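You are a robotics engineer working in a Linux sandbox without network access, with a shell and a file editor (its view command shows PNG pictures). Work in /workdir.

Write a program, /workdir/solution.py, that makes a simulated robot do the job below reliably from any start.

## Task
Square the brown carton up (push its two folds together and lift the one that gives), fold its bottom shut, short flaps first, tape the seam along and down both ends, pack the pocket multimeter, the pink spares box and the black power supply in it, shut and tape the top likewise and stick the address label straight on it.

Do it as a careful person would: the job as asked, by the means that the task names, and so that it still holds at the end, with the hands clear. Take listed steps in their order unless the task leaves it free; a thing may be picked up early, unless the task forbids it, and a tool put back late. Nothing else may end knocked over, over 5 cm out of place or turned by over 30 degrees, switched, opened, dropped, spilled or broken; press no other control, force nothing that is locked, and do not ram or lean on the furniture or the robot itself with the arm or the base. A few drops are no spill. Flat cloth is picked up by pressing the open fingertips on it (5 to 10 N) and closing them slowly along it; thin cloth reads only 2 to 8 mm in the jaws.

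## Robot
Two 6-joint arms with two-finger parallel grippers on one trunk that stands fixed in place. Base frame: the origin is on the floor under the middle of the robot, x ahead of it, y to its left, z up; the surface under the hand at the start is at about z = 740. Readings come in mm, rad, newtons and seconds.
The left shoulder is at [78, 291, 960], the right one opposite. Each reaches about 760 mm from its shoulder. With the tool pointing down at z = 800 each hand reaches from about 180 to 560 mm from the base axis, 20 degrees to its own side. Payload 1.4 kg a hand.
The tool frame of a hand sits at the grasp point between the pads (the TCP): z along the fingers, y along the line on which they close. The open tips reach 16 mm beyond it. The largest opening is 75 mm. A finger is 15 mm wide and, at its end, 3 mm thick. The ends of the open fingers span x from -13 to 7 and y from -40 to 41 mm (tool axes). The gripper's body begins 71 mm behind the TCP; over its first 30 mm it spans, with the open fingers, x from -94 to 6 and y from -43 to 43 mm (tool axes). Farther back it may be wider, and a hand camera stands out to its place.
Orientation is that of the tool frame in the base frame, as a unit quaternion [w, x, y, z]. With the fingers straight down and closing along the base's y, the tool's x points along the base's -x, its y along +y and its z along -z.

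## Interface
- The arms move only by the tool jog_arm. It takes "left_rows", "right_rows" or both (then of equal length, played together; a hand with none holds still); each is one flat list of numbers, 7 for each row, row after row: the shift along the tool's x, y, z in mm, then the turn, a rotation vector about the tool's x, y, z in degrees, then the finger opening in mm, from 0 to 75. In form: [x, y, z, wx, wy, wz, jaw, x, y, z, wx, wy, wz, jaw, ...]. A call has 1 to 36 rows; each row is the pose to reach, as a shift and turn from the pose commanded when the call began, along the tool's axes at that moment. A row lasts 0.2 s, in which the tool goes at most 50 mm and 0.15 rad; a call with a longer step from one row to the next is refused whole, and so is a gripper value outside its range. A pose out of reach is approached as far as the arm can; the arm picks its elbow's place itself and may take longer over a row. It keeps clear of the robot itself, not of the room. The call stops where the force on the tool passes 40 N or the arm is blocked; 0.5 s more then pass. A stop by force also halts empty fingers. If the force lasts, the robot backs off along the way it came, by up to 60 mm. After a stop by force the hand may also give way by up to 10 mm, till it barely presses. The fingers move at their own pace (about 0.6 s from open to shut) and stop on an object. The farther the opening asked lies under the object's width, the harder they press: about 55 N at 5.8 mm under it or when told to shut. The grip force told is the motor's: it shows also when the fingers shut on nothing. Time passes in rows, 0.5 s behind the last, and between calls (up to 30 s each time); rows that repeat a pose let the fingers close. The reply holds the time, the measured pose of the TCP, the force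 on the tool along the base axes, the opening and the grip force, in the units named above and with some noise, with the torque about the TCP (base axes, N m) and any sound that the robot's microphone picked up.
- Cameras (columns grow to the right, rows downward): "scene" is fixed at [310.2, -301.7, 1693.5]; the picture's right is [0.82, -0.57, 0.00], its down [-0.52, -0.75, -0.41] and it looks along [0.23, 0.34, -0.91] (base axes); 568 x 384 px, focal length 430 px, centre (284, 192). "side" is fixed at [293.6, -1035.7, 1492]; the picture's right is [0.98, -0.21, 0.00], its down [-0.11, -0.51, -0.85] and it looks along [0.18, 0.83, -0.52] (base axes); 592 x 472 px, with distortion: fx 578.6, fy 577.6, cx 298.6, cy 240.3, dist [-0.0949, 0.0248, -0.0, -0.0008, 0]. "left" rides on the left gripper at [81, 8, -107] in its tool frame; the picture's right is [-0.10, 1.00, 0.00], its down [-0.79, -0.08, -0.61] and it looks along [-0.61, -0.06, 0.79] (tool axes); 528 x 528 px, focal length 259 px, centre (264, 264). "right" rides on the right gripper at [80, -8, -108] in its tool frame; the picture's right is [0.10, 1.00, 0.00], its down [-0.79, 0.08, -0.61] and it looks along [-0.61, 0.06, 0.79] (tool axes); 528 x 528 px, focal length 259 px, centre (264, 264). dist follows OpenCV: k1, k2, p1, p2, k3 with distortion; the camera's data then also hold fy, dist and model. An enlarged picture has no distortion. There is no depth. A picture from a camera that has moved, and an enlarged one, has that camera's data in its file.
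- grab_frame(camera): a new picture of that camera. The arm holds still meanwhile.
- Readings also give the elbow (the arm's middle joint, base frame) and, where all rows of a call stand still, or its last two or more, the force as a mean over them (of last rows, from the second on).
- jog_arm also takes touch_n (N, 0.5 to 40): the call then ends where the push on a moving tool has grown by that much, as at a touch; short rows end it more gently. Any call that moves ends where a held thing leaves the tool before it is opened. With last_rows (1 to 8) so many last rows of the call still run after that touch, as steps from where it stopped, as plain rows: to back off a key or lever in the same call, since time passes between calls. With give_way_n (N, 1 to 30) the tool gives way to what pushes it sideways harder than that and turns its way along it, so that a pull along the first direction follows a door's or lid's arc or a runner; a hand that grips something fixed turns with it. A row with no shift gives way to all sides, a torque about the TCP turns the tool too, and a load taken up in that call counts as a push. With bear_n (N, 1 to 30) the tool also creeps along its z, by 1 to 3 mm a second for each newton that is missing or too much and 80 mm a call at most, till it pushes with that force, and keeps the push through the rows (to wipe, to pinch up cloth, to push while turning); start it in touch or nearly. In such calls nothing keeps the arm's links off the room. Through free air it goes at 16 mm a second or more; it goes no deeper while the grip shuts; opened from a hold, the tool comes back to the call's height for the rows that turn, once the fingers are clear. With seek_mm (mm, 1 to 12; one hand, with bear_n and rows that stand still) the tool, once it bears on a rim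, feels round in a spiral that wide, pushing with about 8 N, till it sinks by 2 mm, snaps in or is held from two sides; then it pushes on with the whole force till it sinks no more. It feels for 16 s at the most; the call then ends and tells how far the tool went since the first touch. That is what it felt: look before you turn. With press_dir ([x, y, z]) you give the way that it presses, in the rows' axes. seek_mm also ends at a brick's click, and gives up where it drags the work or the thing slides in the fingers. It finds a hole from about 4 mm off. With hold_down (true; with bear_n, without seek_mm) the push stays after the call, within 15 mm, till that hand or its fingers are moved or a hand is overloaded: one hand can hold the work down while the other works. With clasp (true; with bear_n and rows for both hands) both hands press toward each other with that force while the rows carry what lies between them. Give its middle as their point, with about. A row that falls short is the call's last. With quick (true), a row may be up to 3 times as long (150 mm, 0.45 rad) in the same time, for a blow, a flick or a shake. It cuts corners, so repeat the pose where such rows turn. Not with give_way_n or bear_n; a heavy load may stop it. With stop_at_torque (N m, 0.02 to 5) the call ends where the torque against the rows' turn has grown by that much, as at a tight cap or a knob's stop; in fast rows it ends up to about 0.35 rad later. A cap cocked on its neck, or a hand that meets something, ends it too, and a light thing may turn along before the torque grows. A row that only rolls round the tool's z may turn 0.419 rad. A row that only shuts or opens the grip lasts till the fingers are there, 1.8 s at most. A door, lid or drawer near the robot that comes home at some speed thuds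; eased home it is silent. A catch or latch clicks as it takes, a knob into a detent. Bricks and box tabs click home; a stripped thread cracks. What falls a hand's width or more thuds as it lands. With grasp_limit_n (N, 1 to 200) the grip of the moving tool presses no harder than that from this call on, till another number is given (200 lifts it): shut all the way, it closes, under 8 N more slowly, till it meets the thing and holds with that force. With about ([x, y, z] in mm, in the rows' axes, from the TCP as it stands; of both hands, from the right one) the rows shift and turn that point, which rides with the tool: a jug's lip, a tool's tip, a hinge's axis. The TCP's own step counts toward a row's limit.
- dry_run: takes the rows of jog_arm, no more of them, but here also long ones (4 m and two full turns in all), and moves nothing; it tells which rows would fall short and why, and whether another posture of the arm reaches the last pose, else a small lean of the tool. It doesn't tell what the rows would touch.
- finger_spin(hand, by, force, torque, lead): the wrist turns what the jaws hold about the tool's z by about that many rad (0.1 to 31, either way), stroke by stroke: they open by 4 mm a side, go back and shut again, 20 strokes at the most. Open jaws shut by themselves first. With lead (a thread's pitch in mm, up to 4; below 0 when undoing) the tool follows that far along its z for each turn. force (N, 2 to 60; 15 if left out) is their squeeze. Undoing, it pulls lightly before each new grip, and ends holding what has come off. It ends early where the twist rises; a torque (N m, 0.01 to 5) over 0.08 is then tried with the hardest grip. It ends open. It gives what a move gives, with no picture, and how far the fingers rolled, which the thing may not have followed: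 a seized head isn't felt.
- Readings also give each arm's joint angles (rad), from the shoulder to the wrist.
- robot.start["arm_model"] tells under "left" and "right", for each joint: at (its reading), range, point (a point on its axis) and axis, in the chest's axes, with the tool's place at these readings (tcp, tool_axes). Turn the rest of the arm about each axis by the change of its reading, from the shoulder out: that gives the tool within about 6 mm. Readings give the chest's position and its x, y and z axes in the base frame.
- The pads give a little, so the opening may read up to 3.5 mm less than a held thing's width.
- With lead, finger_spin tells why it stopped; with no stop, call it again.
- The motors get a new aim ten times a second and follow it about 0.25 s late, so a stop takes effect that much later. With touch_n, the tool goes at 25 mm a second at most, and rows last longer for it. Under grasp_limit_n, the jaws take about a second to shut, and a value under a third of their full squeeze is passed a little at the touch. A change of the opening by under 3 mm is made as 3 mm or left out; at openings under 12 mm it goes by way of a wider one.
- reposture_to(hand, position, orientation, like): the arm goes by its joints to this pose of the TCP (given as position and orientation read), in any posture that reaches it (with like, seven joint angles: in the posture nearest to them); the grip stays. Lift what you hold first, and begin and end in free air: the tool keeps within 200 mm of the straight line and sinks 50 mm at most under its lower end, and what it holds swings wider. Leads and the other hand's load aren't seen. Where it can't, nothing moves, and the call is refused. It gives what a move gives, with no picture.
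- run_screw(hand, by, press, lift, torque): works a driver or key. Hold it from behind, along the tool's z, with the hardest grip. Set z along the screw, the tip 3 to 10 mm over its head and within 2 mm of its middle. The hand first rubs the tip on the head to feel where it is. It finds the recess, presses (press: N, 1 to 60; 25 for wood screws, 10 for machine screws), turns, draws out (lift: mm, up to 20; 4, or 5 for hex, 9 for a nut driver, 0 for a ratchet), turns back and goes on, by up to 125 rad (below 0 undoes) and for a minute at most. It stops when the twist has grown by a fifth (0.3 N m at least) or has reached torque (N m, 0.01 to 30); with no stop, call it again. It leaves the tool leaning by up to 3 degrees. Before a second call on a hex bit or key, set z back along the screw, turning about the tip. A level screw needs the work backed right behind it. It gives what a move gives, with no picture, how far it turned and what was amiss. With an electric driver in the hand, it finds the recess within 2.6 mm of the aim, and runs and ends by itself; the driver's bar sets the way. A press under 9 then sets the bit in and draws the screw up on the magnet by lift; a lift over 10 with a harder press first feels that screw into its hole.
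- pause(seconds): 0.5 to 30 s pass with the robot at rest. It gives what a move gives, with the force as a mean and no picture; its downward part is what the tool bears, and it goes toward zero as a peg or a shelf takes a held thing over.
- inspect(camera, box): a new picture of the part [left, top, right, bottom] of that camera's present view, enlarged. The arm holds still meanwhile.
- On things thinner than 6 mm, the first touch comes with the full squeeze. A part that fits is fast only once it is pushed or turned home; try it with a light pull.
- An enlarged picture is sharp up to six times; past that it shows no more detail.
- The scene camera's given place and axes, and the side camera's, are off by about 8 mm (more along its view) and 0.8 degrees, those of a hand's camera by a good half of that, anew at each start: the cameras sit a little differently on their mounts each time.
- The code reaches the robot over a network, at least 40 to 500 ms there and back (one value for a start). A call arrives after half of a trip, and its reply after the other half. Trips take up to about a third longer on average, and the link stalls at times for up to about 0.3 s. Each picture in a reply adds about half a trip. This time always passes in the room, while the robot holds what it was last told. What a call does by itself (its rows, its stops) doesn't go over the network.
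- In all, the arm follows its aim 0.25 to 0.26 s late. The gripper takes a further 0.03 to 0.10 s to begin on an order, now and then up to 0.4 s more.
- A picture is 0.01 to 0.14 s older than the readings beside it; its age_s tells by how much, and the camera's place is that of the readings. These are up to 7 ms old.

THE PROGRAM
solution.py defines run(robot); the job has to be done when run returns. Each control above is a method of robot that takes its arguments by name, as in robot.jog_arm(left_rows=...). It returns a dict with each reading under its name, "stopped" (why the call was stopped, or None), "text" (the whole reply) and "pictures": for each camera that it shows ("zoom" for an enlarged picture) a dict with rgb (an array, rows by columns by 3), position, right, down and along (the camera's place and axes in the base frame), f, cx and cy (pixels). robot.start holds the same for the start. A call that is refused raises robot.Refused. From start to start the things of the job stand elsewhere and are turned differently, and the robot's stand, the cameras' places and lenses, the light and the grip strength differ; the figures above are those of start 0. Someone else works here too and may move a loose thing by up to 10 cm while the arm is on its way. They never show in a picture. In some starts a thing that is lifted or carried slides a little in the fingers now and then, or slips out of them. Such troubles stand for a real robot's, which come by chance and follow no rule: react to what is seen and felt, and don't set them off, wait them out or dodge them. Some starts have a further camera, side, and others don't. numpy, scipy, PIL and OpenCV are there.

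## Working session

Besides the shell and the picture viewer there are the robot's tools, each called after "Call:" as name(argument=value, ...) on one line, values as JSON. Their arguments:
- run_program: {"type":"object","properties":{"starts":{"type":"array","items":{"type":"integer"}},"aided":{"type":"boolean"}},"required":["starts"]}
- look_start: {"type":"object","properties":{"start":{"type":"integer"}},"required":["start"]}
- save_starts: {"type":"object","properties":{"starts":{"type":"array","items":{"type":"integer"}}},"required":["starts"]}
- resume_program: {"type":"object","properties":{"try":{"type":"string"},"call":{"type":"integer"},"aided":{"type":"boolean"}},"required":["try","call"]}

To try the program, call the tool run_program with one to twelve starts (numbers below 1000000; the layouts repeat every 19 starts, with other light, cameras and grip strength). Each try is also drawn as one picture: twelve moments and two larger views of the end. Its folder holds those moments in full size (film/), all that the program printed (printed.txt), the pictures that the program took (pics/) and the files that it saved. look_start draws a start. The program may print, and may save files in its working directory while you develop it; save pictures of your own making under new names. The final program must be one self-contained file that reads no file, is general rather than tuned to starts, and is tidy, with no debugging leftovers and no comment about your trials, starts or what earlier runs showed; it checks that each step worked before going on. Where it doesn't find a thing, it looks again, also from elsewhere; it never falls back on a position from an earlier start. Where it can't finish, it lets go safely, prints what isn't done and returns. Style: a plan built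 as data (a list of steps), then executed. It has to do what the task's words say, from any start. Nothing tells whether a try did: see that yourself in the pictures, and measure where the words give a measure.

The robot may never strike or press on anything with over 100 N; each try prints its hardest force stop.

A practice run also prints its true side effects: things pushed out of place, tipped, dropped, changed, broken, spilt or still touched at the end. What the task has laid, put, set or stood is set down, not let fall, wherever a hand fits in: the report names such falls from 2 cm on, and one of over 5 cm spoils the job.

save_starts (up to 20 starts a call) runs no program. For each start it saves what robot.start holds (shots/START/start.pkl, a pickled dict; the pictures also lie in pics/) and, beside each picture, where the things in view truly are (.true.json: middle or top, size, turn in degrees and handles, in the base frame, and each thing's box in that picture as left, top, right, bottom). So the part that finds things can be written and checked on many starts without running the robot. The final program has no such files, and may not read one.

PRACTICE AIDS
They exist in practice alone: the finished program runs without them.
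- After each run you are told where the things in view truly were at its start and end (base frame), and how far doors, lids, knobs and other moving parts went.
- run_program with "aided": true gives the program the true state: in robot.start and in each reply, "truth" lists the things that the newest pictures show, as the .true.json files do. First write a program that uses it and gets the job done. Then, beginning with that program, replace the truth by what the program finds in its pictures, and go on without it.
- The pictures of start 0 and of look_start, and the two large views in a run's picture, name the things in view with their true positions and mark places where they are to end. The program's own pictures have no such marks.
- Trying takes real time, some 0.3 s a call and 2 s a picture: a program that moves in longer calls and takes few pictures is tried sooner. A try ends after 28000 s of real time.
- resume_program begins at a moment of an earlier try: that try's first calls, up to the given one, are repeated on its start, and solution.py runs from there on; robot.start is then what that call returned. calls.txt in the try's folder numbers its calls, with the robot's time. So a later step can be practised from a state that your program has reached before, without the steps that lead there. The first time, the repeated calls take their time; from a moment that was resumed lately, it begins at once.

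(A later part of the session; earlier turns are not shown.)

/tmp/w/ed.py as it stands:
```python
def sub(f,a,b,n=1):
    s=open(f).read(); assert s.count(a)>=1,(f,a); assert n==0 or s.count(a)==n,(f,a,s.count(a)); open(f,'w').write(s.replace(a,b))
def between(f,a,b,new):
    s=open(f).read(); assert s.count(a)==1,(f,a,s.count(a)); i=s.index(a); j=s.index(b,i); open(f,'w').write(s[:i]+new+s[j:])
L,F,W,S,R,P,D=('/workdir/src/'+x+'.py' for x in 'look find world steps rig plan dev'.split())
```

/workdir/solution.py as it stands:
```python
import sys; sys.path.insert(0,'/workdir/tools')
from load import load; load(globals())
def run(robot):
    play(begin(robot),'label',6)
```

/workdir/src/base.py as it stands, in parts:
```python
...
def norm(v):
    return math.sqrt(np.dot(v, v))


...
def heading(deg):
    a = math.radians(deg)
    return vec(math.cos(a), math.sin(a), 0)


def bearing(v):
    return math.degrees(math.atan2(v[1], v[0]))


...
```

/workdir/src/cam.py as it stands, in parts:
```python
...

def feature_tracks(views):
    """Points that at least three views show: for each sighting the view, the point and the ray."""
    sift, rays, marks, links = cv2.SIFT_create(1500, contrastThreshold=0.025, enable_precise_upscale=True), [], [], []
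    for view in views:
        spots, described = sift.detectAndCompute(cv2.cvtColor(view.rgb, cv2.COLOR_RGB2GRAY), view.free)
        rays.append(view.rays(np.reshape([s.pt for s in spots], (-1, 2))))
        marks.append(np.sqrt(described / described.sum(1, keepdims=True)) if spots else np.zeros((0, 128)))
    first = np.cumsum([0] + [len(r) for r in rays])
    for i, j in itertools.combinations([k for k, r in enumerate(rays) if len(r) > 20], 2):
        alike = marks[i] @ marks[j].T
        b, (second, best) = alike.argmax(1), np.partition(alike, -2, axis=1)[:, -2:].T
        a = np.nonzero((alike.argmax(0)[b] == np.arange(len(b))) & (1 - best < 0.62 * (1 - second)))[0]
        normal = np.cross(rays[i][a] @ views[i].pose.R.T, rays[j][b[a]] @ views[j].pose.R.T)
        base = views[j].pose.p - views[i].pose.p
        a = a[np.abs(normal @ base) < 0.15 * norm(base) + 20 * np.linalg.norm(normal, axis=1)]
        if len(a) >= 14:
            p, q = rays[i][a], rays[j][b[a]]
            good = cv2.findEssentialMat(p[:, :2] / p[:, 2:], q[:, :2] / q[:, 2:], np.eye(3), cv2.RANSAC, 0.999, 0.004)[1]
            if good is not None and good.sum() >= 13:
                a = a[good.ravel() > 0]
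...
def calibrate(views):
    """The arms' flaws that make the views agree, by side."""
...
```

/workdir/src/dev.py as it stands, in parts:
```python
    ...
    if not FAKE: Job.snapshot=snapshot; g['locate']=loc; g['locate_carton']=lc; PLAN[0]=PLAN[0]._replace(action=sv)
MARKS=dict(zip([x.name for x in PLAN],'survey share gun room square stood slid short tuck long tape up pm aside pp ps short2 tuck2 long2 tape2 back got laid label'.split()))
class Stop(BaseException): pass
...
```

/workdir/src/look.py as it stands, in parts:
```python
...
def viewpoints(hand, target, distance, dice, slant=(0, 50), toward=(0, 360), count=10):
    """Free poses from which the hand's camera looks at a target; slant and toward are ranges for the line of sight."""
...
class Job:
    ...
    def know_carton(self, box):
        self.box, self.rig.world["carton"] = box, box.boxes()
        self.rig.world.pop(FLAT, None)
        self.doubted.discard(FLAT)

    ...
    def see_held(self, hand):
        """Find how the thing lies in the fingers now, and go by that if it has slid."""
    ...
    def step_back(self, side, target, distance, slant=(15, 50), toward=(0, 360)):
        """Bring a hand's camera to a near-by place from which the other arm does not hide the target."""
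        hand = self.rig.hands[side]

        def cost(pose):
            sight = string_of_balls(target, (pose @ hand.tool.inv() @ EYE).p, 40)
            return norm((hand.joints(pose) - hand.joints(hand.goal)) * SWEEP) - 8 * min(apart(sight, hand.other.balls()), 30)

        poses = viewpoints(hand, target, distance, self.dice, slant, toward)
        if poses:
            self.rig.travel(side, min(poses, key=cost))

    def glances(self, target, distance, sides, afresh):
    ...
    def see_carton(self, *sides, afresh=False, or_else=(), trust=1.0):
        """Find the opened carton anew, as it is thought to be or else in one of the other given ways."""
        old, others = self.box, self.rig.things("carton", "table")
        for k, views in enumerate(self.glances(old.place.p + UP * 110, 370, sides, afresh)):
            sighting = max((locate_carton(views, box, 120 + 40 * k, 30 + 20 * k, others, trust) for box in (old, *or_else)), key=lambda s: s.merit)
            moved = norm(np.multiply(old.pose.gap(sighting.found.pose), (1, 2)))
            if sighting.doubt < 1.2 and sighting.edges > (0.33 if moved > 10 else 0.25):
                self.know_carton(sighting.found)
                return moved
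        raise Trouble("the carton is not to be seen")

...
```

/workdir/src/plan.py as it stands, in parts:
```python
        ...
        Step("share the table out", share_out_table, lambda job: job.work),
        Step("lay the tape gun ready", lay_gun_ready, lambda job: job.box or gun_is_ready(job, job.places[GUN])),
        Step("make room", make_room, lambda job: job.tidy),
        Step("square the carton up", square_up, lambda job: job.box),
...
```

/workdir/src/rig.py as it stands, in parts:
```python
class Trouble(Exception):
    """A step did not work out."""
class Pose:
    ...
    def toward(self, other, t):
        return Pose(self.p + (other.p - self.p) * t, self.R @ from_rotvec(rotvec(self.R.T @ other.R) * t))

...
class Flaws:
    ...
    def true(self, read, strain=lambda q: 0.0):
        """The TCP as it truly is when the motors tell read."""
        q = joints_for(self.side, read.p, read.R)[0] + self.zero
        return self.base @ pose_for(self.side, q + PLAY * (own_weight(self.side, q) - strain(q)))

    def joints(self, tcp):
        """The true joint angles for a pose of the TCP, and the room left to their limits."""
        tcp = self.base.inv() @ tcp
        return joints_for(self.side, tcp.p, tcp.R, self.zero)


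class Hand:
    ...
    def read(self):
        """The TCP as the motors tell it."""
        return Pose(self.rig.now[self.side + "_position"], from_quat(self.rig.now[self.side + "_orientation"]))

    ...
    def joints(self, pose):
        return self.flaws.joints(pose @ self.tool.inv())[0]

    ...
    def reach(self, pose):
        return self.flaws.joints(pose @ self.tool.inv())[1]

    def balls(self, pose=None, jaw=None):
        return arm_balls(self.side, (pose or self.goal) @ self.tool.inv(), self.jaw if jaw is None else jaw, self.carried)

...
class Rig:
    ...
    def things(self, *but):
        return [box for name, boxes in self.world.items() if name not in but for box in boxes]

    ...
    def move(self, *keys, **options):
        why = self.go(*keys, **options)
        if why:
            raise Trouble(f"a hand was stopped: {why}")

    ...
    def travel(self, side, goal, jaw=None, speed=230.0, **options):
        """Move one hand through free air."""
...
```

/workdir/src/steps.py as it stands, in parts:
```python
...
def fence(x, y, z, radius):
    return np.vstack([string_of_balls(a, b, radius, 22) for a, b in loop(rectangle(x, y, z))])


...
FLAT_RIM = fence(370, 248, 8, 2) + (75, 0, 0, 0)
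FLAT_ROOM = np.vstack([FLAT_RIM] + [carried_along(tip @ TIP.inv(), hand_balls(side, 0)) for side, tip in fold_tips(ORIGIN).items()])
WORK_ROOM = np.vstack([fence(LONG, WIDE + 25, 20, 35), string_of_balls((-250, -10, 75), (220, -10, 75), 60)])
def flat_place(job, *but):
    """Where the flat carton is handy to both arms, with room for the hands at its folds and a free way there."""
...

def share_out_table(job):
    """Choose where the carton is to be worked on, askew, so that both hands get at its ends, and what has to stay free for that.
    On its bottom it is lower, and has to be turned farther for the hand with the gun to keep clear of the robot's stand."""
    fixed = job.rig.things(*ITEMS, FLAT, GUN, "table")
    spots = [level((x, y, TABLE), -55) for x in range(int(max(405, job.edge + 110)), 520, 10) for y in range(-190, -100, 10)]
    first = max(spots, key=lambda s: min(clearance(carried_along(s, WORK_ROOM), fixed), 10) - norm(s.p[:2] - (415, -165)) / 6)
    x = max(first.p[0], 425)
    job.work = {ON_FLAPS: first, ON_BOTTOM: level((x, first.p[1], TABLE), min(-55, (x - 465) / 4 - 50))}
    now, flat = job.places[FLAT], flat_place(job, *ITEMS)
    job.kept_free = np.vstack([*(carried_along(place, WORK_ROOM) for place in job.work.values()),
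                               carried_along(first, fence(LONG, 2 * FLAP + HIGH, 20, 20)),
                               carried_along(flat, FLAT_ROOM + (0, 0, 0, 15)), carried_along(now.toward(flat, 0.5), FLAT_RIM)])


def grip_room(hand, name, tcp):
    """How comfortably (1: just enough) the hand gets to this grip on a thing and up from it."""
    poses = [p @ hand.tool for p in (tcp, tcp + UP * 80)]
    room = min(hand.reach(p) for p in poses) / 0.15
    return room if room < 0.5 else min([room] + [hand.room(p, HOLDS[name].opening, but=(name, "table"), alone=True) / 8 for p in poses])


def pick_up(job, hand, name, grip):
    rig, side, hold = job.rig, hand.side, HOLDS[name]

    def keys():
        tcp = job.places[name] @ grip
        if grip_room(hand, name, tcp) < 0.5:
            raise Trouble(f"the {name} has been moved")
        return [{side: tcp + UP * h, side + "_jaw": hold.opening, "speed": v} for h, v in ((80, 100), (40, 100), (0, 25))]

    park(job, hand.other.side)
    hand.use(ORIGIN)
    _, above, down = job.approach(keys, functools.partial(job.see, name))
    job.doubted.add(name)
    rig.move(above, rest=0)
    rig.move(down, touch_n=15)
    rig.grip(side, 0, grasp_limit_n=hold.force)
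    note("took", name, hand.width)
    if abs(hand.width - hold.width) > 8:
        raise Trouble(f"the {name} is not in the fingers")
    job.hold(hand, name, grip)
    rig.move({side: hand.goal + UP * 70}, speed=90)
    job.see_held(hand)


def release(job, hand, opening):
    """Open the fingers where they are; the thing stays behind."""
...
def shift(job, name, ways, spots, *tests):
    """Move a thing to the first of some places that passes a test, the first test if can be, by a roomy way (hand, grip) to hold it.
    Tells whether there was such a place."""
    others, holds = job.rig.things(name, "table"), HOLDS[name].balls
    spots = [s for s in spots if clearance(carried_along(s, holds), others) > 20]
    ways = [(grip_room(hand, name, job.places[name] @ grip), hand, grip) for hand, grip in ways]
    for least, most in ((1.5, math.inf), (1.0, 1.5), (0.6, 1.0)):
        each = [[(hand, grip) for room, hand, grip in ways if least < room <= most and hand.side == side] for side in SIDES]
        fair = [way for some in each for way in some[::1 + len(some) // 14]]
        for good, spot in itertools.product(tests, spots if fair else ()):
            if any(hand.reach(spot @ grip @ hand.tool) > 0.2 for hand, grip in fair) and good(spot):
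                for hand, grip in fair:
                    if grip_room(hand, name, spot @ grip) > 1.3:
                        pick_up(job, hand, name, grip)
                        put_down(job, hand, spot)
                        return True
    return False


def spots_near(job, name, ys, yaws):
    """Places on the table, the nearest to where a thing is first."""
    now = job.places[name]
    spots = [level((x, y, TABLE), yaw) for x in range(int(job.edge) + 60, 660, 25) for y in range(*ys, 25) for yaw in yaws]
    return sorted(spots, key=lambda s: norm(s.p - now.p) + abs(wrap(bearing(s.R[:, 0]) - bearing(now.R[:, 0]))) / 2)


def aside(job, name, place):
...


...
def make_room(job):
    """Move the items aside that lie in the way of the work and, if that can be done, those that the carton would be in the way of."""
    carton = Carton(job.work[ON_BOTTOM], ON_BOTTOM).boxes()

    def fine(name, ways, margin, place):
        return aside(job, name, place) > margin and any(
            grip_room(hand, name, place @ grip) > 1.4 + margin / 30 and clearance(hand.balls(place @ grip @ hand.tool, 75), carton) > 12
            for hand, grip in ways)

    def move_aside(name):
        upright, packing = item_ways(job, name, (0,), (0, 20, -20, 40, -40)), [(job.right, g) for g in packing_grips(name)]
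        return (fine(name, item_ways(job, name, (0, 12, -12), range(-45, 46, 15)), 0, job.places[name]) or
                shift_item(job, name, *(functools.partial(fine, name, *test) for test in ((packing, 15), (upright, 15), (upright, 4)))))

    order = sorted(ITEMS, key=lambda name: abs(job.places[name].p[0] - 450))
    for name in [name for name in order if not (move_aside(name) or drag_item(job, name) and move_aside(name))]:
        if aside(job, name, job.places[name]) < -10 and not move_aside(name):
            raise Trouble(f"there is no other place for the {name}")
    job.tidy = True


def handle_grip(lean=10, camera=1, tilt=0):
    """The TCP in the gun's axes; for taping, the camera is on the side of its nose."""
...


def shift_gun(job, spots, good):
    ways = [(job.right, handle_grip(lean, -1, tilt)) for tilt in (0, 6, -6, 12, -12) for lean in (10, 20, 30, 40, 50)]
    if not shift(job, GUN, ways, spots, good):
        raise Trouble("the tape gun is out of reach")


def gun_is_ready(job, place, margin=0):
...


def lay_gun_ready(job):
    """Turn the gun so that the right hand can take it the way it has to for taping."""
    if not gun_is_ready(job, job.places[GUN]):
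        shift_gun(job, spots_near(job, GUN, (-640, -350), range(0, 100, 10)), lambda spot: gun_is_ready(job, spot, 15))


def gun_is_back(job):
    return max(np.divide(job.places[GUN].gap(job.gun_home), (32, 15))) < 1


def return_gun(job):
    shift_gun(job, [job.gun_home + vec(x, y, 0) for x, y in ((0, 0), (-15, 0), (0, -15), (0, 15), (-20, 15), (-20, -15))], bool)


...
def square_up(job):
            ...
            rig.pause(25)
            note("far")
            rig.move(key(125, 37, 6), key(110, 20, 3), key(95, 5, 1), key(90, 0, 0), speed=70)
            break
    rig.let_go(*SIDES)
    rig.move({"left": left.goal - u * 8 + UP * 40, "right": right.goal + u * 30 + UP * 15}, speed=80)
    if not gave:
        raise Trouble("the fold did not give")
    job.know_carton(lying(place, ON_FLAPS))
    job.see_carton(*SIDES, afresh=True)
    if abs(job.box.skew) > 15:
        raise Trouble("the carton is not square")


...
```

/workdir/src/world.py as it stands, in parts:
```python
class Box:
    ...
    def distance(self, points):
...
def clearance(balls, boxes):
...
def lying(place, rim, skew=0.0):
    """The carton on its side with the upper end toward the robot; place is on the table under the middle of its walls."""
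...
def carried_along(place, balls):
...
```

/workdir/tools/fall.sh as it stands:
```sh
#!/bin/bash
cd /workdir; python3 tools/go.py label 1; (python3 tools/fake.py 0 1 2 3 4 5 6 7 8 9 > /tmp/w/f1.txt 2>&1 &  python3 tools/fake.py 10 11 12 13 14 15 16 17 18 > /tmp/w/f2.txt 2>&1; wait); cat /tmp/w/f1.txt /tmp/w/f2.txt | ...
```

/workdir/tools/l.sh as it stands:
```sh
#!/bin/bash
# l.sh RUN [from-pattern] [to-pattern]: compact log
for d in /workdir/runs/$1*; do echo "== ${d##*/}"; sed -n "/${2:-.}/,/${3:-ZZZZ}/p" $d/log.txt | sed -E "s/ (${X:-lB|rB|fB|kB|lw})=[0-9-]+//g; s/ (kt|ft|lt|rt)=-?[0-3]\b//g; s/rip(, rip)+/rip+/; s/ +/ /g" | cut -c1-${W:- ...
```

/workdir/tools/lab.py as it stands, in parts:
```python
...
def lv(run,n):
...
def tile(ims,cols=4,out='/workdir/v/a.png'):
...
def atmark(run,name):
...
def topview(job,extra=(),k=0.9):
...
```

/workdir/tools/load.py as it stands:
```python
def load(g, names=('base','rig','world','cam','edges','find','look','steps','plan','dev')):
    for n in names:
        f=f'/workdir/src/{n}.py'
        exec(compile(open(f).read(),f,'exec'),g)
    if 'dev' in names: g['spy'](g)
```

View /workdir/v/a.png

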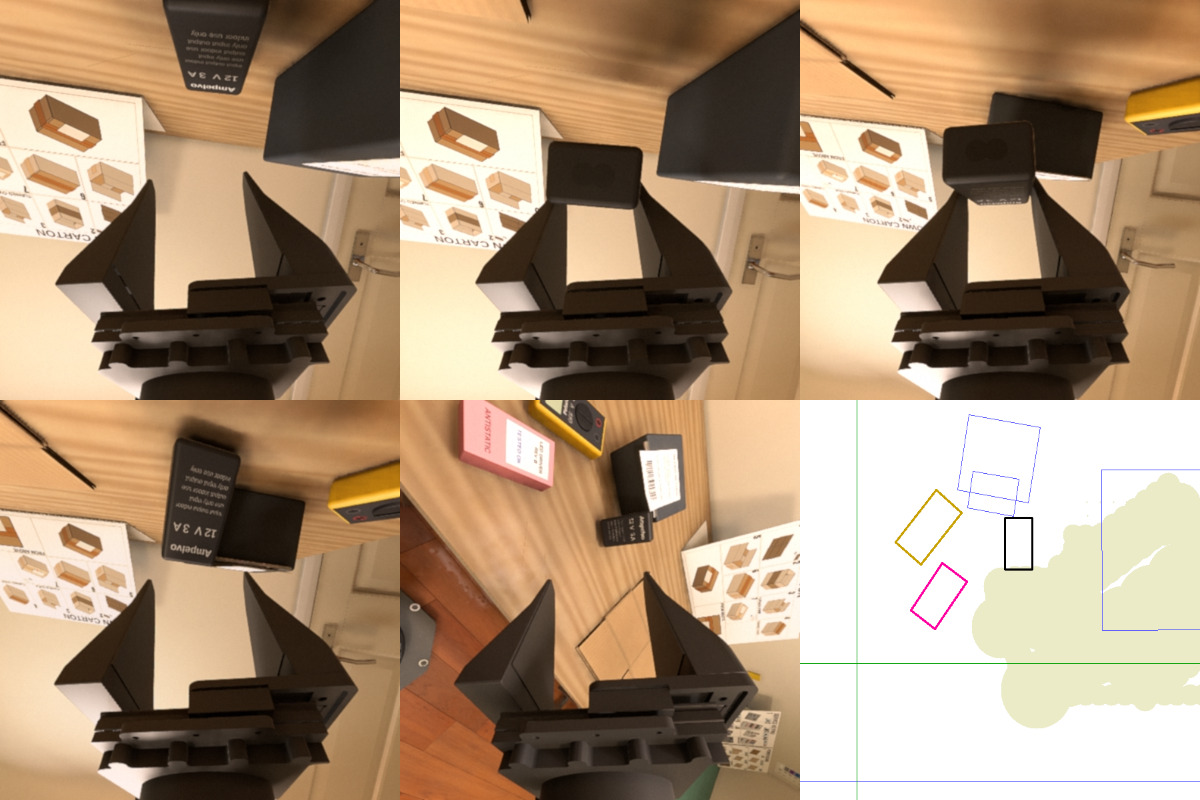

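```bash
cd /workdir; python3 - <<'EOF'
exec(open('/workdir/tools/lab.py').read())
job=atmark('068_start11','share'); h=job.right; h.use(ORIGIN); p=job.places[GUN]; print(p.p,bearing(p.R[:,0]),np.degrees(h.flaws.zero),h.flaws.base.p)
print('ready',grip_room(h,GUN,p@handle_grip()),aside(job,GUN,p))
for tilt in (0,6,-6,12,-12,20,-20):
    print(tilt,[(lean,round(grip_room(h,GUN,p@handle_grip(lean,-1,tilt)),1)) for lean in (0,10,20,30,40,50)],[(lean,round(grip_room(h,GUN,p@handle_grip(lean,1,tilt)),1)) for lean in (0,10,20)])
g=p@handle_grip(10,-1,0); print(np.degrees(h.joints(g)),g.p)
for q in (g,g+UP*80):
  B=h.balls(q,60)
  for n,bs in job.rig.world.items():
    for b in bs:
        d=b.distance(B[:,:3])-B[:,3]; i=d.argmin()
        if d[i]<12: print('   ',n,round(d[i]),B[i],i,len(B))
S=[s for s in spots_near(job, GUN, (-640, -350), range(0, 100, 10)) if gun_is_ready(job,s,15)]; print(len(S),[(s.p[:2],round(bearing(s.R[:,0]))) for s in S[:5]])
EOF
sed -n 75,130p src/cam.py
```

```text
[ 465.7 -594.6  740. ] 1.5205761480576563 [-0.3 -0.2 -0.4 -2.6 -0.4 -3.8] [-0.4  1.3 -5.5]
ready -1.5990059131924512 -0.024057971967692993
0 [(0, np.float64(1.3)), (10, np.float64(3.0)), (20, np.float64(4.5)), (30, np.float64(5.9)), (40, np.float64(6.8)), (50, np.float64(5.8))] [(0, np.float64(-1.9)), (10, np.float64(-1.6)), (20, np.float64(-1.4))]
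6 [(0, np.float64(-0.0)), (10, np.float64(2.0)), (20, np.float64(3.5)), (30, np.float64(5.0)), (40, np.float64(6.3)), (50, np.float64(5.4))] [(0, np.float64(-1.7)), (10, np.float64(-1.5)), (20, np.float64(-1.3))]
-6 [(0, np.float64(2.3)), (10, np.float64(3.9)), (20, np.float64(5.4)), (30, np.float64(6.7)), (40, np.float64(7.2)), (50, np.float64(6.2))] [(0, np.float64(-2.1)), (10, np.float64(-1.7)), (20, np.float64(-1.4))]
12 [(0, np.float64(-1.6)), (10, np.float64(0.8)), (20, np.float64(2.5)), (30, np.float64(4.0)), (40, np.float64(5.6)), (50, np.float64(5.0))] [(0, np.float64(-1.5)), (10, np.float64(-1.3)), (20, np.float64(-1.2))]
-12 [(0, np.float64(3.3)), (10, np.float64(4.8)), (20, np.float64(6.2)), (30, np.float64(7.6)), (40, np.float64(7.0)), (50, np.float64(6.3))] [(0, np.float64(-2.2)), (10, np.float64(-1.8)), (20, np.float64(-1.4))]
20 [(0, -3.4), (10, np.float64(-1.5)), (20, np.float64(1.0)), (30, np.float64(2.7)), (40, np.float64(4.4)), (50, np.float64(4.5))] [(0, np.float64(-1.2)), (10, np.float64(-1.1)), (20, np.float64(-1.0))]
-20 [(0, np.float64(4.4)), (10, np.float64(6.0)), (20, np.float64(7.4)), (30, np.float64(7.0)), (40, np.float64(6.2)), (50, np.float64(5.7))] [(0, np.float64(-2.3)), (10, np.float64(-1.8)), (20, np.float64(-1.4))]
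[-42.8  54.4  73.4  45.7  83.7 -44. ] [ 378.5 -622.4  766. ]
    table 9 [ 376.  -654.   750.2    1.5] 12 218
    tape gun -2 [ 417.  -589.9  795.1    1.5] 126 218
    tape gun -1 [ 416.8 -581.3  795.1    1.5] 131 218
0 []
        normal = np.cross(rays[i][a] @ views[i].pose.R.T, rays[j][b[a]] @ views[j].pose.R.T)
        base = views[j].pose.p - views[i].pose.p
        a = a[np.abs(normal @ base) < 0.15 * norm(base) + 20 * np.linalg.norm(normal, axis=1)]
        if len(a) >= 14:
            p, q = rays[i][a], rays[j][b[a]]
            good = cv2.findEssentialMat(p[:, :2] / p[:, 2:], q[:, :2] / q[:, 2:], np.eye(3), cv2.RANSAC, 0.999, 0.004)[1]
            if good is not None and good.sum() >= 13:
                a = a[good.ravel() > 0]
                links.append(np.column_stack([first[i] + a, first[j] + b[a]]))
    if not links:
        raise Trouble("the pictures have nothing in common")
    links = np.vstack(links)
    point = connected_components(coo_matrix((np.ones(len(links)), links.T), (first[-1],) * 2), directed=False)[1]
    seer = np.repeat(np.arange(len(views)), np.diff(first))
    sightings, seers = np.bincount(point), np.bincount(np.unique(point * len(views) + seer) // len(views))
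    keep = ((sightings >= 3) & (sightings == seers))[point]
    return seer[keep], np.unique(point[keep], return_inverse=True)[1], np.vstack(rays)[keep]


def triangulate(poses, seer, point, rays, weight):
    """Where the rays of each point meet; by how much (rad) and at what distance each ray passes it."""
    eyes = np.array([p.p for p in poses])[seer]
    along = np.einsum("nij,nj->ni", np.array([p.R for p in poses])[seer], rays)
    across = (np.eye(3) - along[:, :, None] * along[:, None, :]) * weight[:, None, None]
    total = lambda table: np.column_stack([np.bincount(point, column) for column in table.T])
    places = np.linalg.solve(total(across.reshape(-1, 9)).reshape(-1, 3, 3) + 1e-12 * np.eye(3),
                             total(np.einsum("nij,nj->ni", across, eyes))[..., None])[..., 0]
    distance = np.linalg.norm(places[point] - eyes, axis=1)
    return places, (places[point] - eyes) / distance[:, None] - along, distance


def calibrate(views):
    """The arms' flaws that make the views agree, by side."""
    tracks = feature_tracks(views)

    def errors(x):
        return {s: Flaws(s, y) for s, y in zip(SIDES, x.reshape(2, -1))}

    def meet(x, weight):
        found = errors(x)
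        return triangulate([v.place(found[v.side]) for v in views], *tracks, weight)

    x, trust, distance = np.zeros(36), np.ones(len(tracks[0])), 400.0
    for scale in vec(20, 12, 8, 5, 3, 2, 1.5, 1.5, 1.5) / 260:
        for _ in range(3):
            _, miss, distance = meet(x, trust * (400 / np.clip(distance, 100, 3000)) ** 2)
            trust = 1 / (1 + np.sum(miss ** 2, 1) / scale ** 2) ** 2 + 1e-6
        weight = trust * (400 / np.clip(distance, 100, 3000)) ** 2
        rest = lambda x: (meet(x, weight)[1] * np.sqrt(trust)[:, None] / scale).ravel()
        r = rest(x)
        J = np.column_stack([(rest(x + step * 1e-3) - r) / 1e-3 for step in np.eye(36)])
        x = x - np.linalg.solve(J.T @ J + np.eye(36), J.T @ r + x)
    good = np.linalg.norm(miss, axis=1) < 0.006
    if min(np.sum(good & np.array([v.side == s for v in views])[tracks[0]]) for s in SIDES) < 150:
        raise Trouble("the pictures do not agree")
    return errors(x)
```

```bash
cd /workdir; python3 - <<'EOF'
exec(open('/workdir/tools/lab.py').read())
job=atmark('068_start11','share'); h=job.right; h.use(ORIGIN); f=flat_place(job,*ITEMS); print(f.p,bearing(f.R[:,0]))
S=[s for s in spots_near(job, GUN, (-640, -350), range(0, 100, 10)) if grip_room(h,GUN,s@handle_grip())>1.75]
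print(len(S),sorted([(round(aside(job,GUN,s)),*s.p[:2],round(bearing(s.R[:,0]))) for s in S])[-4:])
tile([topview(job,[s.p for s in S],0.7)],1)
EOF
ls runs/068_start4/p0[0-9][0-9]_*.png | sed -n '1p;28p;29p;56p;57p;84p'
```

```text
[ 390. -248.  740.] -100.0
406 [(-1, np.float64(362.0), np.float64(-640.0), 20), (-1, np.float64(362.0), np.float64(-640.0), 30), (2, np.float64(387.0), np.float64(-640.0), 20), (7, np.float64(412.0), np.float64(-640.0), 20)]
runs/068_start4/p001_left.png
runs/068_start4/p028_right.png
runs/068_start4/p030_left.png
runs/068_start4/p057_right.png
runs/068_start4/p059_left.png
runs/068_start4/p086_right.png
```

View /workdir/v/a.png

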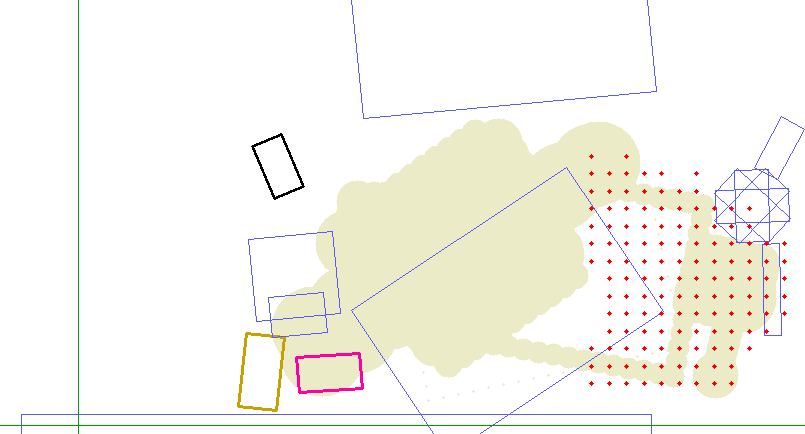

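```bash
cd /workdir; cat > /tmp/w/cal.py <<'EOF'
exec(open('/workdir/tools/lab.py').read())
import time
src=open('/workdir/src/cam.py').read(); i=src.index('def calibrate'); exec(src[i:].replace('    if min(np.sum(good','    print("good",[int(np.sum(good & np.array([v.side == s for v in views])[tracks[0]])) for s in SIDES],len(good),end=" ")\n    if 0 and min(np.sum(good'))
def tips(fl,V): return np.array([(fl[v.side].true(v.read)@TIP).p for v in V])
out=[]
for run,ns in (('068_start4',range(1,29)),('068_start4',range(30,58)),('068_start4',range(59,87)),('068_start1',range(1,29)),('068_start9',range(1,29)),('068_start10',range(1,29)),('068_start11',range(1,29)),('068_start12',range(1,29)),('068_start13',range(1,29))):
    V=[lv(run,n) for n in ns]; fl=calibrate(V); out.append((fl,V))
    print(run,'sharp',np.round(np.mean([cv2.Laplacian(cv2.cvtColor(v.rgb,cv2.COLOR_RGB2GRAY),cv2.CV_32F).std() for v in V]),1),'mean',np.round(np.mean([v.rgb.mean() for v in V])))
a=[tips(f,out[0][1]) for f,_ in out[:3]]
for k in (0,1): d=a[k]-a[2]; d-=d.mean(0); print(np.linalg.norm(d,axis=1).max(),np.linalg.norm(d,axis=1).mean())
EOF
python3 /tmp/w/cal.py
```

```text
good [1227, 149] 1625 068_start4 sharp 26.3 mean 99.0
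good [655, 128] 861 068_start4 sharp 26.6 mean 98.0
good [773, 188] 1079 068_start4 sharp 26.3 mean 100.0
good [702, 339] 1200 068_start1 sharp 17.8 mean 108.0
good [506, 221] 867 068_start9 sharp 40.0 mean 116.0
good [943, 346] 1547 068_start10 sharp 24.9 mean 124.0
good [345, 210] 650 068_start11 sharp 39.5 mean 126.0
good [1226, 389] 1827 068_start12 sharp 15.6 mean 112.0
good [1228, 544] 2121 068_start13 sharp 9.8 mean 109.0
1.4102065237204773 0.8430527897374791
5.617161582031631 3.603052975220494
```

```bash
cd /workdir; cat > /tmp/w/cal2.py <<'EOF'
exec(open('/workdir/tools/lab.py').read())
import time
src=open('/workdir/src/cam.py').read(); i=src.index('def feature_tracks')
base=src[i:].replace('    if min(np.sum(good','    print([int(np.sum(good & np.array([v.side == s for v in views])[tracks[0]])) for s in SIDES],end=" ")\n    if 0 and min(np.sum(good')
def tips(fl,V): return np.array([(fl[v.side].true(v.read)@TIP).p for v in V])
sets=[[lv('068_start4',n) for n in ns] for ns in (range(1,29),range(30,58),range(59,87))]
others=[[lv(r,n) for n in range(1,29)] for r in ('068_start11','068_start13')]
exec(base); ref=calibrate(sum(sets,[])); print()
for ct,nf,ratio,blur in ((.025,1500,.62,0),(.015,2500,.62,0),(.015,2500,.72,0),(.012,2500,.72,.8),(.008,2500,.72,1.2)):
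    s=base.replace('1500, contrastThreshold=0.025',f'{nf}, contrastThreshold={ct}').replace('0.62 *',f'{ratio} *')
    if blur: s=s.replace('cv2.cvtColor(view.rgb, cv2.COLOR_RGB2GRAY)',f'cv2.GaussianBlur(cv2.cvtColor(view.rgb, cv2.COLOR_RGB2GRAY),(0,0),{blur})')
    exec(s); print(ct,nf,ratio,blur,end=': '); t=time.time()
    for V in sets:
        d=tips(calibrate(V),sum(sets,[]))-tips(ref,sum(sets,[])); d-=d.mean(0); print(f'{np.linalg.norm(d,axis=1).mean():.1f}',end='; ')
    for V in others: calibrate(V)
    print(f'{(time.time()-t)/5:.0f}s')
EOF
python3 /tmp/w/cal2.py
```

```text
[4581, 905] 
0.025 1500 0.62 0: [1227, 149] 0.9; [655, 128] 3.1; [773, 188] 0.8; [345, 210] [1228, 544] 4s
0.015 2500 0.62 0: [1386, 226] 0.8; [778, 174] 2.5; [1047, 265] 0.7; [584, 304] [1714, 851] 8s
0.015 2500 0.72 0: [1704, 347] 0.7; [1057, 266] 1.6; [1303, 364] 0.8; [767, 449] [2034, 1131] 21s
0.012 2500 0.72 0.8: [1525, 769] 0.7; [1171, 777] 1.1; [1241, 850] 0.7; [1581, 1043] [2026, 1110] 19s
0.008 2500 0.72 1.2: [1215, 824] 0.8; [909, 679] 1.1; [967, 890] 0.7; [1450, 919] [1628, 932] 16s
```

```bash
cd /workdir; W=130 tools/l.sh 068_start4 'MARK up call' 'MARK pm call' | grep -v '^MARK trouble' | head -40;  grep -B3 -A6 'TROUBLE pm' runs/068_start9/log.txt | sed -E 's/ lm.*//' | cut -c1-120; grep -B3 -A6 'TROUBLE pp' runs/068_start13/log.txt | sed -E 's/ lm.*//' | cut -c1-120
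```

```text
== 068_start4
MARK up call 415 t=1082
 see box p146 e0.63 d0.3 moved [5.2 0.1] err [5. 0.2] 0.1 skew -4/3 [-1 3 1 1] 1s
carry [ 0. 30. -10.] 16.3 73.4 lm1,1,0 F0,4,0 rm-1,2,2 F0,0,0 C 432 -175 895 -59 180
pinch 2.9 lm-3,0,-3 F0,1,-2 rm-1,2,2 F0,0,0 C 503 -131 898 -59 145
down 2.9 lm-2,2,-3 F5,-4,-1 rm-1,1,2 F0,0,0 C 491 -134 795 -60 91
 see box p147 e0.50 d0.2 moved [6.6 0.1] err [-0.5 1.2] -0.2 skew -2/3 [-1 3 1 -1] 1s
MARK stood call 428 t=1124
 see multimeter p149 e0.47 c0.33 d0.3 moved [0.6 0. ] err [ 2. -1.5] -0.7
took pocket multimeter 55.0 lm0,0,1 F0,0,0 rm0,1,0 F1,0,0 C 492 -134 790 -60 90
held 67.5 [-0.9 0.3 -0.5] 0.7 lm1,0,0 F-1,0,-2 rm0,1,0 F0,-1,0 C 492 -134 790 -60 90
held 77.1 [-0.2 0.1 -1.2] 0.7 lm0,0,1 F0,0,-1 rm0,1,0 F1,0,0 C 492 -134 790 -60 90
 see multimeter p152 e0.48 c0.58 d0.3 moved [0.9 0.5] err [ 1.5 -0.4] -0.7
 see multimeter p153 e0.58 c0.44 d0.2 moved [1.4 0.4] err [ 0.7 -1.6] -0.3
took pocket multimeter 54.7 lm-1,0,0 F0,0,0 rm0,0,-1 F0,1,0 C 492 -134 790 -60 90
held 86.4 [-0.9 -0.1 -0.1] -1.3 lm-1,0,0 F-1,0,0 rm0,-1,-1 F0,0,-1 C 492 -134 790 -60 90
 see box p155 e0.37 d1.0 moved [73.7 0. ] err [-74.2 1.4] -0.2 skew -2/3 [-1 3 1 0] 1s
TROUBLE pm the carton has been moved @pack:699
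 at lm-1,0,0 F0,0,0 rm0,1,-1 F4,0,0 C 492 -134 790 -60 90
held 86.1 [-1.4 -0.3 0.3] -1.2 lm-1,0,1 F0,0,1 rm-1,0,-1 F-2,-3,-1 C 492 -134 790 -60 90
 see multimeter p158 e0.59 c0.42 d0.2 moved [0.8 0.3] err [ 1.3 -1.5] 0.5
 see box p159 e0.57 d0.2 moved [73.3 0.3] err [-0.9 0.5] -0.5 skew -3/3 [ 0 2 0 -1] 2s
 see box p159 e0.57 d0.2 moved [73.4 0.3] err [-0.8 0.5] -0.5 skew -3/3 [ 0 2 0 -1] 2s
 see box p159 e0.14 d0.4 UNSURE moved [90.2 0.1] err [ 5.7 43.1] -0.3 skew 3/3 [ 0 0 7 -2] 3s
 see box p159 e0.31 d0.2 moved [73.3 0.1] err [-0.9 2.1] -0.1 skew -2/3 [90 90 90 90] 1s
 see multimeter p161 e0.59 c0.44 d0.2 moved [1.3 0.6] err [ 0.7 -0.4] -0.1
took pocket multimeter 54.7 lm1,1,-1 F1,0,0 rm-1,-1,-1 F0,0,0 C 492 -134 790 -60 90
held 85.4 [-0.5 0. -1.3] -1.4 lm1,1,-1 F0,0,0 rm0,0,-1 F0,1,-2 C 492 -134 790 -60 90
 see box p163 e0.22 d0.5 UNSURE moved [20.4 0.6] err [19.6 1.5] 0.1 skew -2/3 [ 0 2 1 -1] 1s
 see box p164 e0.52 d0.3 moved [3. 0.3] err [2.2 0.9] -0.2 skew -3/3 [ 0 2 0 -1] 1s
held 85.0 [-0.4 0.3 -0.9] -1.4 lm1,1,-1 F0,0,0 rm0,1,-1 F-3,-1,-2 C 492 -134 790 -60 90
in lm1,1,-1 F1,0,0 rm0,0,0 F0,0,0 C 492 -134 790 -60 90
down 54.7 lm1,1,-1 F0,0,0 rm0,0,1 F0,0,0 C 492 -134 790 -60 90
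out lm1,1,-1 F0,0,0 rm-1,-1,-1 F0,0,-1 C 492 -134 790 -60 90
 see box p166 e0.47 d0.2 moved [1.9 0.7] err [0.4 0.5] -0.9 skew -3/3 [0 2 0 0] 1s
 see multimeter p167 e0.64 c0.63 d0.3 moved [4.4 0.4] err [ 0.8 -0.1] -0.5
inside [5.5 3.4] 0.4 lm1,1,-1 F0,0,0 rm-1,0,-1 F4,0,1 C 492 -134 790 -60 90
MARK pm call 493 t=1286
   see multimeter p91 e0.52 c0.46 d0.2  moved [1.7 0.8] err [ 0.8 -1.8] 0.7
   see multimeter p92 e0.55 c0.40 d0.2  moved [0.9 0.1] err [ 1.7 -1.7] 0.9
took pocket multimeter 0.0 
TROUBLE pm the pocket multimeter is not in the fingers @pack:696>pick_up:102
   at
MARK trouble1 call 301 t=800
   see box p94 e0.51 d0.2  moved [1.2 0.1] err [ 1.5 -2.9] -0.1 skew -2/2 [0 1 2 5] kB=90 kt=1 fB=90 lB=90 lw=88 rB=90 2
   see box p94 e0.51 d0.2  moved [1.1 0.1] err [ 1.4 -2.8] -0.1 skew -2/2 [0 1 1 5] kB=90 kt=1 fB=90 lB=90 lw=88 rB=90 2
   see box p94 e0.15 d0.3 UNSURE moved [33.3  0.2] err [  6.3 -34.6] -0.3 skew 3/2 [-1 -2 64 57] kB=90 kt=1 fB=90 lB=90 
   see box p94 e0.24 d0.2 UNSURE moved [0.8 1. ] err [ 1.6 -1.4] -1.2 skew -2/2 [90 90 90 90] kB=90 kt=1 fB=90 lB=90 lw=
   see pink p104 e0.56 c0.59 d0.3  moved [4.7 0.3] err [-1.2 -0.5] 0.1
   see pink p105 e0.59 c0.87 d0.3  moved [1.4 0.2] err [-2.4 -1.2] -0.1
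took pink spares box 0.0 
TROUBLE pp the pink spares box is not in the fingers @pack:696>pick_up:102
   at
MARK trouble1 call 344 t=924
   see box p107 e0.42 d0.2  moved [0.9 0.6] err [1.1 0.2] 0.8 skew -2/2 [0 2 2 0] kB=90 kt=1 fB=90 lB=90 lw=88 rB=90 2s
   see box p109 e0.37 d0.2  moved [1.1 0.3] err [1.3 1.3] 0.5 skew -1/2 [0 2 3 0] kB=90 kt=1 fB=90 lB=90 lw=88 rB=90 1s
   see pink p110 e0.17 c0.00 d1.0 UNSURE moved [21.1 90.9] err [-95.9 182.1] 72.4
   see pink p111 e0.27 c0.21 d0.8 UNSURE moved [46.7  1.6] err [31.1  1. ] 2.5
```

```bash
cd /workdir; python3 - <<'EOF'
import re,glob,numpy as np
rows=[]
for f in sorted(glob.glob('runs/06[2358]_start*/log.txt')):
    tr=False
    for l in open(f):
        if l.startswith('TROUBLE'): tr=True
        elif l.startswith('MARK') and 'trouble' not in l: tr=False
        m=re.match(r' +see box p(\d+) e([\d.]+) d([\d.]+) (\w*) *moved \[ *([-\d.]+) +([-\d.]+) *\] err \[ *([-\d.]+) +([-\d.]+) *\] ([-\d.]+)',l)
        if m: rows.append((f[5:16],tr,m[1],*[float(m[k]) for k in (2,3,5,6,7,8,9)]))
print(len(rows))
for r in rows:
    if not r[1] and (np.hypot(r[7],r[8])>7 or r[5]>12 or r[4]>0.6): print(*r[:1],*r[2:])
EOF
```

```text
742
062_start0/ 76 0.03 0.4 65.0 0.7 55.0 -20.4 0.0
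062_start0/ 88 0.3 0.8 15.6 0.1 16.2 0.4 0.2
062_start10 76 0.09 0.3 100.7 27.8 -46.6 -80.9 -27.9
062_start14 75 0.09 0.3 37.9 0.1 34.9 -5.0 0.1
062_start14 156 0.23 0.2 2.5 1.9 -0.8 -7.2 -1.5
062_start16 80 0.24 0.3 50.3 0.7 4.3 31.4 -0.4
062_start16 80 0.22 0.3 15.0 0.3 -0.1 -3.6 -0.8
062_start16 82 0.25 0.2 66.3 0.9 16.8 45.6 -0.2
062_start16 82 0.35 0.2 16.4 1.4 -0.2 -2.2 0.3
062_start16 98 0.23 0.6 60.7 0.2 -1.8 55.6 -1.4
062_start16 99 0.33 0.9 5.0 0.8 -1.4 -0.1 -0.4
062_start7/ 76 0.1 0.3 37.8 0.5 34.5 -5.4 -0.3
063_start16 13 0.23 0.3 47.2 0.7 4.4 31.1 -0.4
063_start16 15 0.18 0.2 60.0 0.9 15.5 42.2 -0.2
063_start16 15 0.38 0.2 12.9 1.4 0.4 -3.1 0.3
065_start1/ 94 0.1 0.6 68.9 14.6 3.3 -107.5 -51.2
065_start1/ 96 0.58 0.2 127.1 36.7 -1.0 -2.1 0.1
065_start2/ 86 0.12 0.2 68.3 3.8 33.2 -56.8 -0.1
065_start2/ 86 0.11 0.1 58.4 3.5 -15.9 -55.6 -0.4
065_start3/ 83 0.34 1.0 2.3 1.6 -1.7 -3.5 1.1
065_start3/ 85 0.5 0.2 12.9 2.2 -0.2 -1.7 0.2
065_start3/ 85 0.15 0.2 32.1 2.0 17.3 -11.8 0.0
065_start3/ 85 0.1 0.2 8.5 2.3 -9.7 3.5 0.3
065_start3/ 168 0.22 0.3 4.1 1.0 0.0 -8.0 -1.8
065_start5/ 54 0.14 0.3 68.1 10.9 -34.6 32.3 40.7
065_start5/ 56 0.14 0.3 61.3 52.1 29.7 2.0 -0.4
065_start5/ 58 0.04 0.4 4.6 0.4 21.4 63.1 51.2
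065_start5/ 134 0.54 0.1 30.1 3.5 1.3 -0.7 0.2
065_start5/ 134 0.13 0.3 54.8 0.3 31.8 -68.3 -3.1
065_start5/ 134 0.09 0.1 35.8 3.3 -14.3 -65.3 -0.0
065_start6/ 76 0.15 0.3 41.2 3.8 37.7 -7.6 -0.1
065_start6/ 76 0.15 0.3 10.8 3.4 -8.9 11.3 -0.6
065_start8/ 68 0.13 0.2 61.1 2.7 18.1 -57.7 -1.1
065_start8/ 68 0.11 0.2 66.5 3.2 29.8 -58.3 -0.6
068_start1/ 78 0.05 0.2 68.9 2.6 -35.3 -54.2 0.7
068_start1/ 78 0.0 0.3 7.2 1.9 -6.0 12.4 0.0
068_start10 81 0.05 0.5 97.6 30.0 -49.8 -81.4 -33.9
068_start10 81 0.03 0.4 5.0 0.8 -4.1 6.8 -4.8
068_start13 80 0.13 0.3 33.9 1.1 13.2 -19.8 0.4
068_start13 80 0.09 0.2 65.5 1.1 1.6 -54.7 0.4
068_start13 94 0.35 0.8 2.3 0.1 3.7 2.2 0.4
068_start4/ 144 0.14 0.4 133.3 18.1 -48.4 127.0 -21.3
068_start4/ 144 0.01 0.2 50.8 1.9 -17.5 -45.9 -1.4
068_start4/ 155 0.37 1.0 73.7 0.0 -74.2 1.4 -0.2
068_start4/ 207 0.59 0.7 3.8 0.2 2.9 -0.4 0.1
068_start4/ 213 0.47 0.3 8.0 0.2 -9.0 -0.8 0.3
068_start9/ 83 0.06 0.4 5.3 0.3 0.9 7.8 -0.4
068_start9/ 83 0.12 0.3 127.8 1.2 -52.4 125.0 -1.3
```

```bash
cd /workdir; python3 - <<'EOF'
exec(open('/tmp/w/ed.py').read())
C='/workdir/src/cam.py'
sub(C,'cv2.SIFT_create(1500, contrastThreshold=0.025,','cv2.SIFT_create(2000, contrastThreshold=0.012,')
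sub(C,'sift.detectAndCompute(cv2.cvtColor(view.rgb, cv2.COLOR_RGB2GRAY), view.free)','sift.detectAndCompute(cv2.GaussianBlur(cv2.cvtColor(view.rgb, cv2.COLOR_RGB2GRAY), (0, 0), 0.8), view.free)')
sub(C,'0.62 * (1 - second)','0.7 * (1 - second)')
sub(L,'''        poses = viewpoints(hand, target, distance, self.dice, slant, toward)
        if poses:
            self.rig.travel(side, min(poses, key=cost))
''','''        if poses := viewpoints(hand, target, distance, self.dice, slant, toward):
            with contextlib.suppress(Trouble):
                self.rig.travel(side, min(poses, key=cost))
''')
sub(L,'if sighting.doubt < 1.2 and sighting.edges > (0.33 if moved > 10 else 0.25):','if sighting.doubt < (0.6 if moved > 10 else 1.2) and sighting.edges > (0.33 if moved > 10 else 0.25):')
sub(S,'''    job.kept_free = np.vstack([*(carried_along(place, WORK_ROOM) for place in job.work.values()),
                               carried_along(first, fence(LONG, 2 * FLAP + HIGH, 20, 20)),
                               carried_along(flat, FLAT_ROOM + (0, 0, 0, 15)), carried_along(now.toward(flat, 0.5), FLAT_RIM)])
''','''    job.kept_free = np.vstack([work_room(job), carried_along(flat, FLAT_ROOM + (0, 0, 0, 15)), carried_along(now.toward(flat, 0.5), FLAT_RIM)])
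''')
sub(S,'''def share_out_table(job):''','''def work_room(job):
    return np.vstack([*(carried_along(place, WORK_ROOM) for place in job.work.values()),
                      carried_along(job.work[ON_FLAPS], fence(LONG, 2 * FLAP + HIGH, 20, 20))])


def share_out_table(job):''')
sub(S,'''    job.know_carton(lying(place, ON_FLAPS))
''','''    job.kept_free = work_room(job)
    job.know_carton(lying(place, ON_FLAPS))
''')
sub(S,'''    order = sorted(ITEMS, key=lambda name: abs(job.places[name].p[0] - 450))
''','''    if not lay_gun_ready(job) and aside(job, GUN, job.places[GUN]) < -10:
        shift_gun(job, spots_near(job, GUN, (-640, -350), range(-60, 100, 20)), lambda spot: aside(job, GUN, spot) > 0)
    order = sorted(ITEMS, key=lambda name: abs(job.places[name].p[0] - 450))
''')
sub(S,'''    if not shift(job, GUN, ways, spots, good):
        raise Trouble("the tape gun is out of reach")
''','''    return shift(job, GUN, ways, spots, good)
''')
between(S,'def lay_gun_ready(job):','def gun_is_back','''def lay_gun_ready(job):
    """Turn the gun so that the right hand can take it the way it has to for taping; tells whether there was room for that."""
    return (gun_is_ready(job, job.places[GUN]) or
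            shift_gun(job, spots_near(job, GUN, (-640, -350), range(0, 100, 10)), lambda spot: gun_is_ready(job, spot, 15)))


''')
sub(S,'''    shift_gun(job, [job.gun_home + vec(x, y, 0) for x, y in ((0, 0), (-15, 0), (0, -15), (0, 15), (-20, 15), (-20, -15))], bool)
''','''    if not shift_gun(job, [job.gun_home + vec(x, y, 0) for x, y in ((0, 0), (-15, 0), (0, -15), (0, 15), (-20, 15), (-20, -15))], bool):
        raise Trouble("the tape gun's place is out of reach")
''')
sub(S,'''    lay_gun_ready(job)
    pick_up(job, gun, GUN''','''    if not lay_gun_ready(job):
        raise Trouble("the tape gun is out of reach")
    pick_up(job, gun, GUN''')
sub(P,'''        Step("lay the tape gun ready", lay_gun_ready, lambda job: job.box or gun_is_ready(job, job.places[GUN])),
''','')
sub(D,"survey share gun room","survey share room")
sub(S,'''    others, holds = job.rig.things(name, "table"), HOLDS[name].balls
    spots = [s for s in spots if clearance(carried_along(s, holds), others) > 20]
''','''    others, column = job.rig.things(name, "table"), np.vstack([HOLDS[name].balls + (0, 0, z, 0) for z in (0, 55)])
    spots = [s for s in spots if clearance(carried_along(s, column), others) > 20]
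''')
sub(S,'''    rig.move({side: hand.goal + UP * 70}, speed=90)
    job.see_held(hand)


def release''','''    rig.move({side: lifted(hand)}, speed=90)
    job.see_held(hand)


def lifted(hand):
    """The hand's pose with its load lifted, and drawn aside as far as it takes to pass what overhangs it."""
    def room(shift):
        poses = [hand.goal + shift * part for part in (0.5, 0.75, 1)]
        return min(10, *(min(hand.room(pose, but=("table",), alone=True), hand.reach(pose) * 100) for pose in poses))

    return hand.goal + max([UP * 70] + [UP * 70 + heading(a) * r for r in (20, 45) for a in range(0, 360, 45)], key=room)


def release''')
EOF
sed -n '/def make_room/,/job.tidy/p' src/steps.py | head -4; tools/fall.sh
```

```text
def make_room(job):
    """Move the items aside that lie in the way of the work and, if that can be done, those that the carton would be in the way of."""
    carton = Carton(job.work[ON_BOTTOM], ON_BOTTOM).boxes()

 
L0 1137s cpu43 [ 410. -170.] | 
L1 1121s cpu45 [ 415. -170.] | 
L2 1228s cpu56 [ 420. -170.] | 
L3 1231s cpu66 [ 415. -170.] | drag_item:213 l hits pocket multimeter -10 (244, 129, 760, 2) | hold_aside:520 l hits address label -20 (462, 109, 807, 19) | tape:572 l hits address label -13 (466, 101, 814, 19) 
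L4 1188s cpu55 [ 405. -180.] | fold:435 l hits address label -1 (476, -53, 815, 2) | hold_aside:520 l hits address label 0 (437, -31, 813, 2) 
L5 1211s cpu53 [ 415. -170.] | 
L6 1159s cpu44 [ 405. -170.] | hold_aside:520 l hits address label -6 (464, 86, 828, 19) | tape:572 l hits address label 3 (467, 79, 834, 19) 
L7 1142s cpu46 [ 410. -170.] | 
L8 1168s cpu43 [ 415. -170.] | 
L9 1108s cpu43 [ 415. -170.] | 
L10 1138s cpu43 [ 415. -170.] | 
L11 1239s cpu73 [ 405. -180.] | drag_item:213 l hits pocket multimeter -11 (260, 110, 759, 2) | tape:574 r hits address label -3 (319, 1, 825, 12) 
L12 1190s cpu55 [ 445. -170.] | 
L13 1155s cpu44 [ 430. -170.] | 
L14 1172s cpu48 [ 416. -170.] | 
L15 1217s cpu46 [ 455. -170.] | roll:537 arms 2 
L16 1185s cpu47 [ 415. -170.] | 
L17 1150s cpu44 [ 415. -170.] | 
L18 1137s cpu41 [ 405. -150.] 
```

```bash
cd /workdir
python3 tools/go.py label 5
```

```text
(no output)
```

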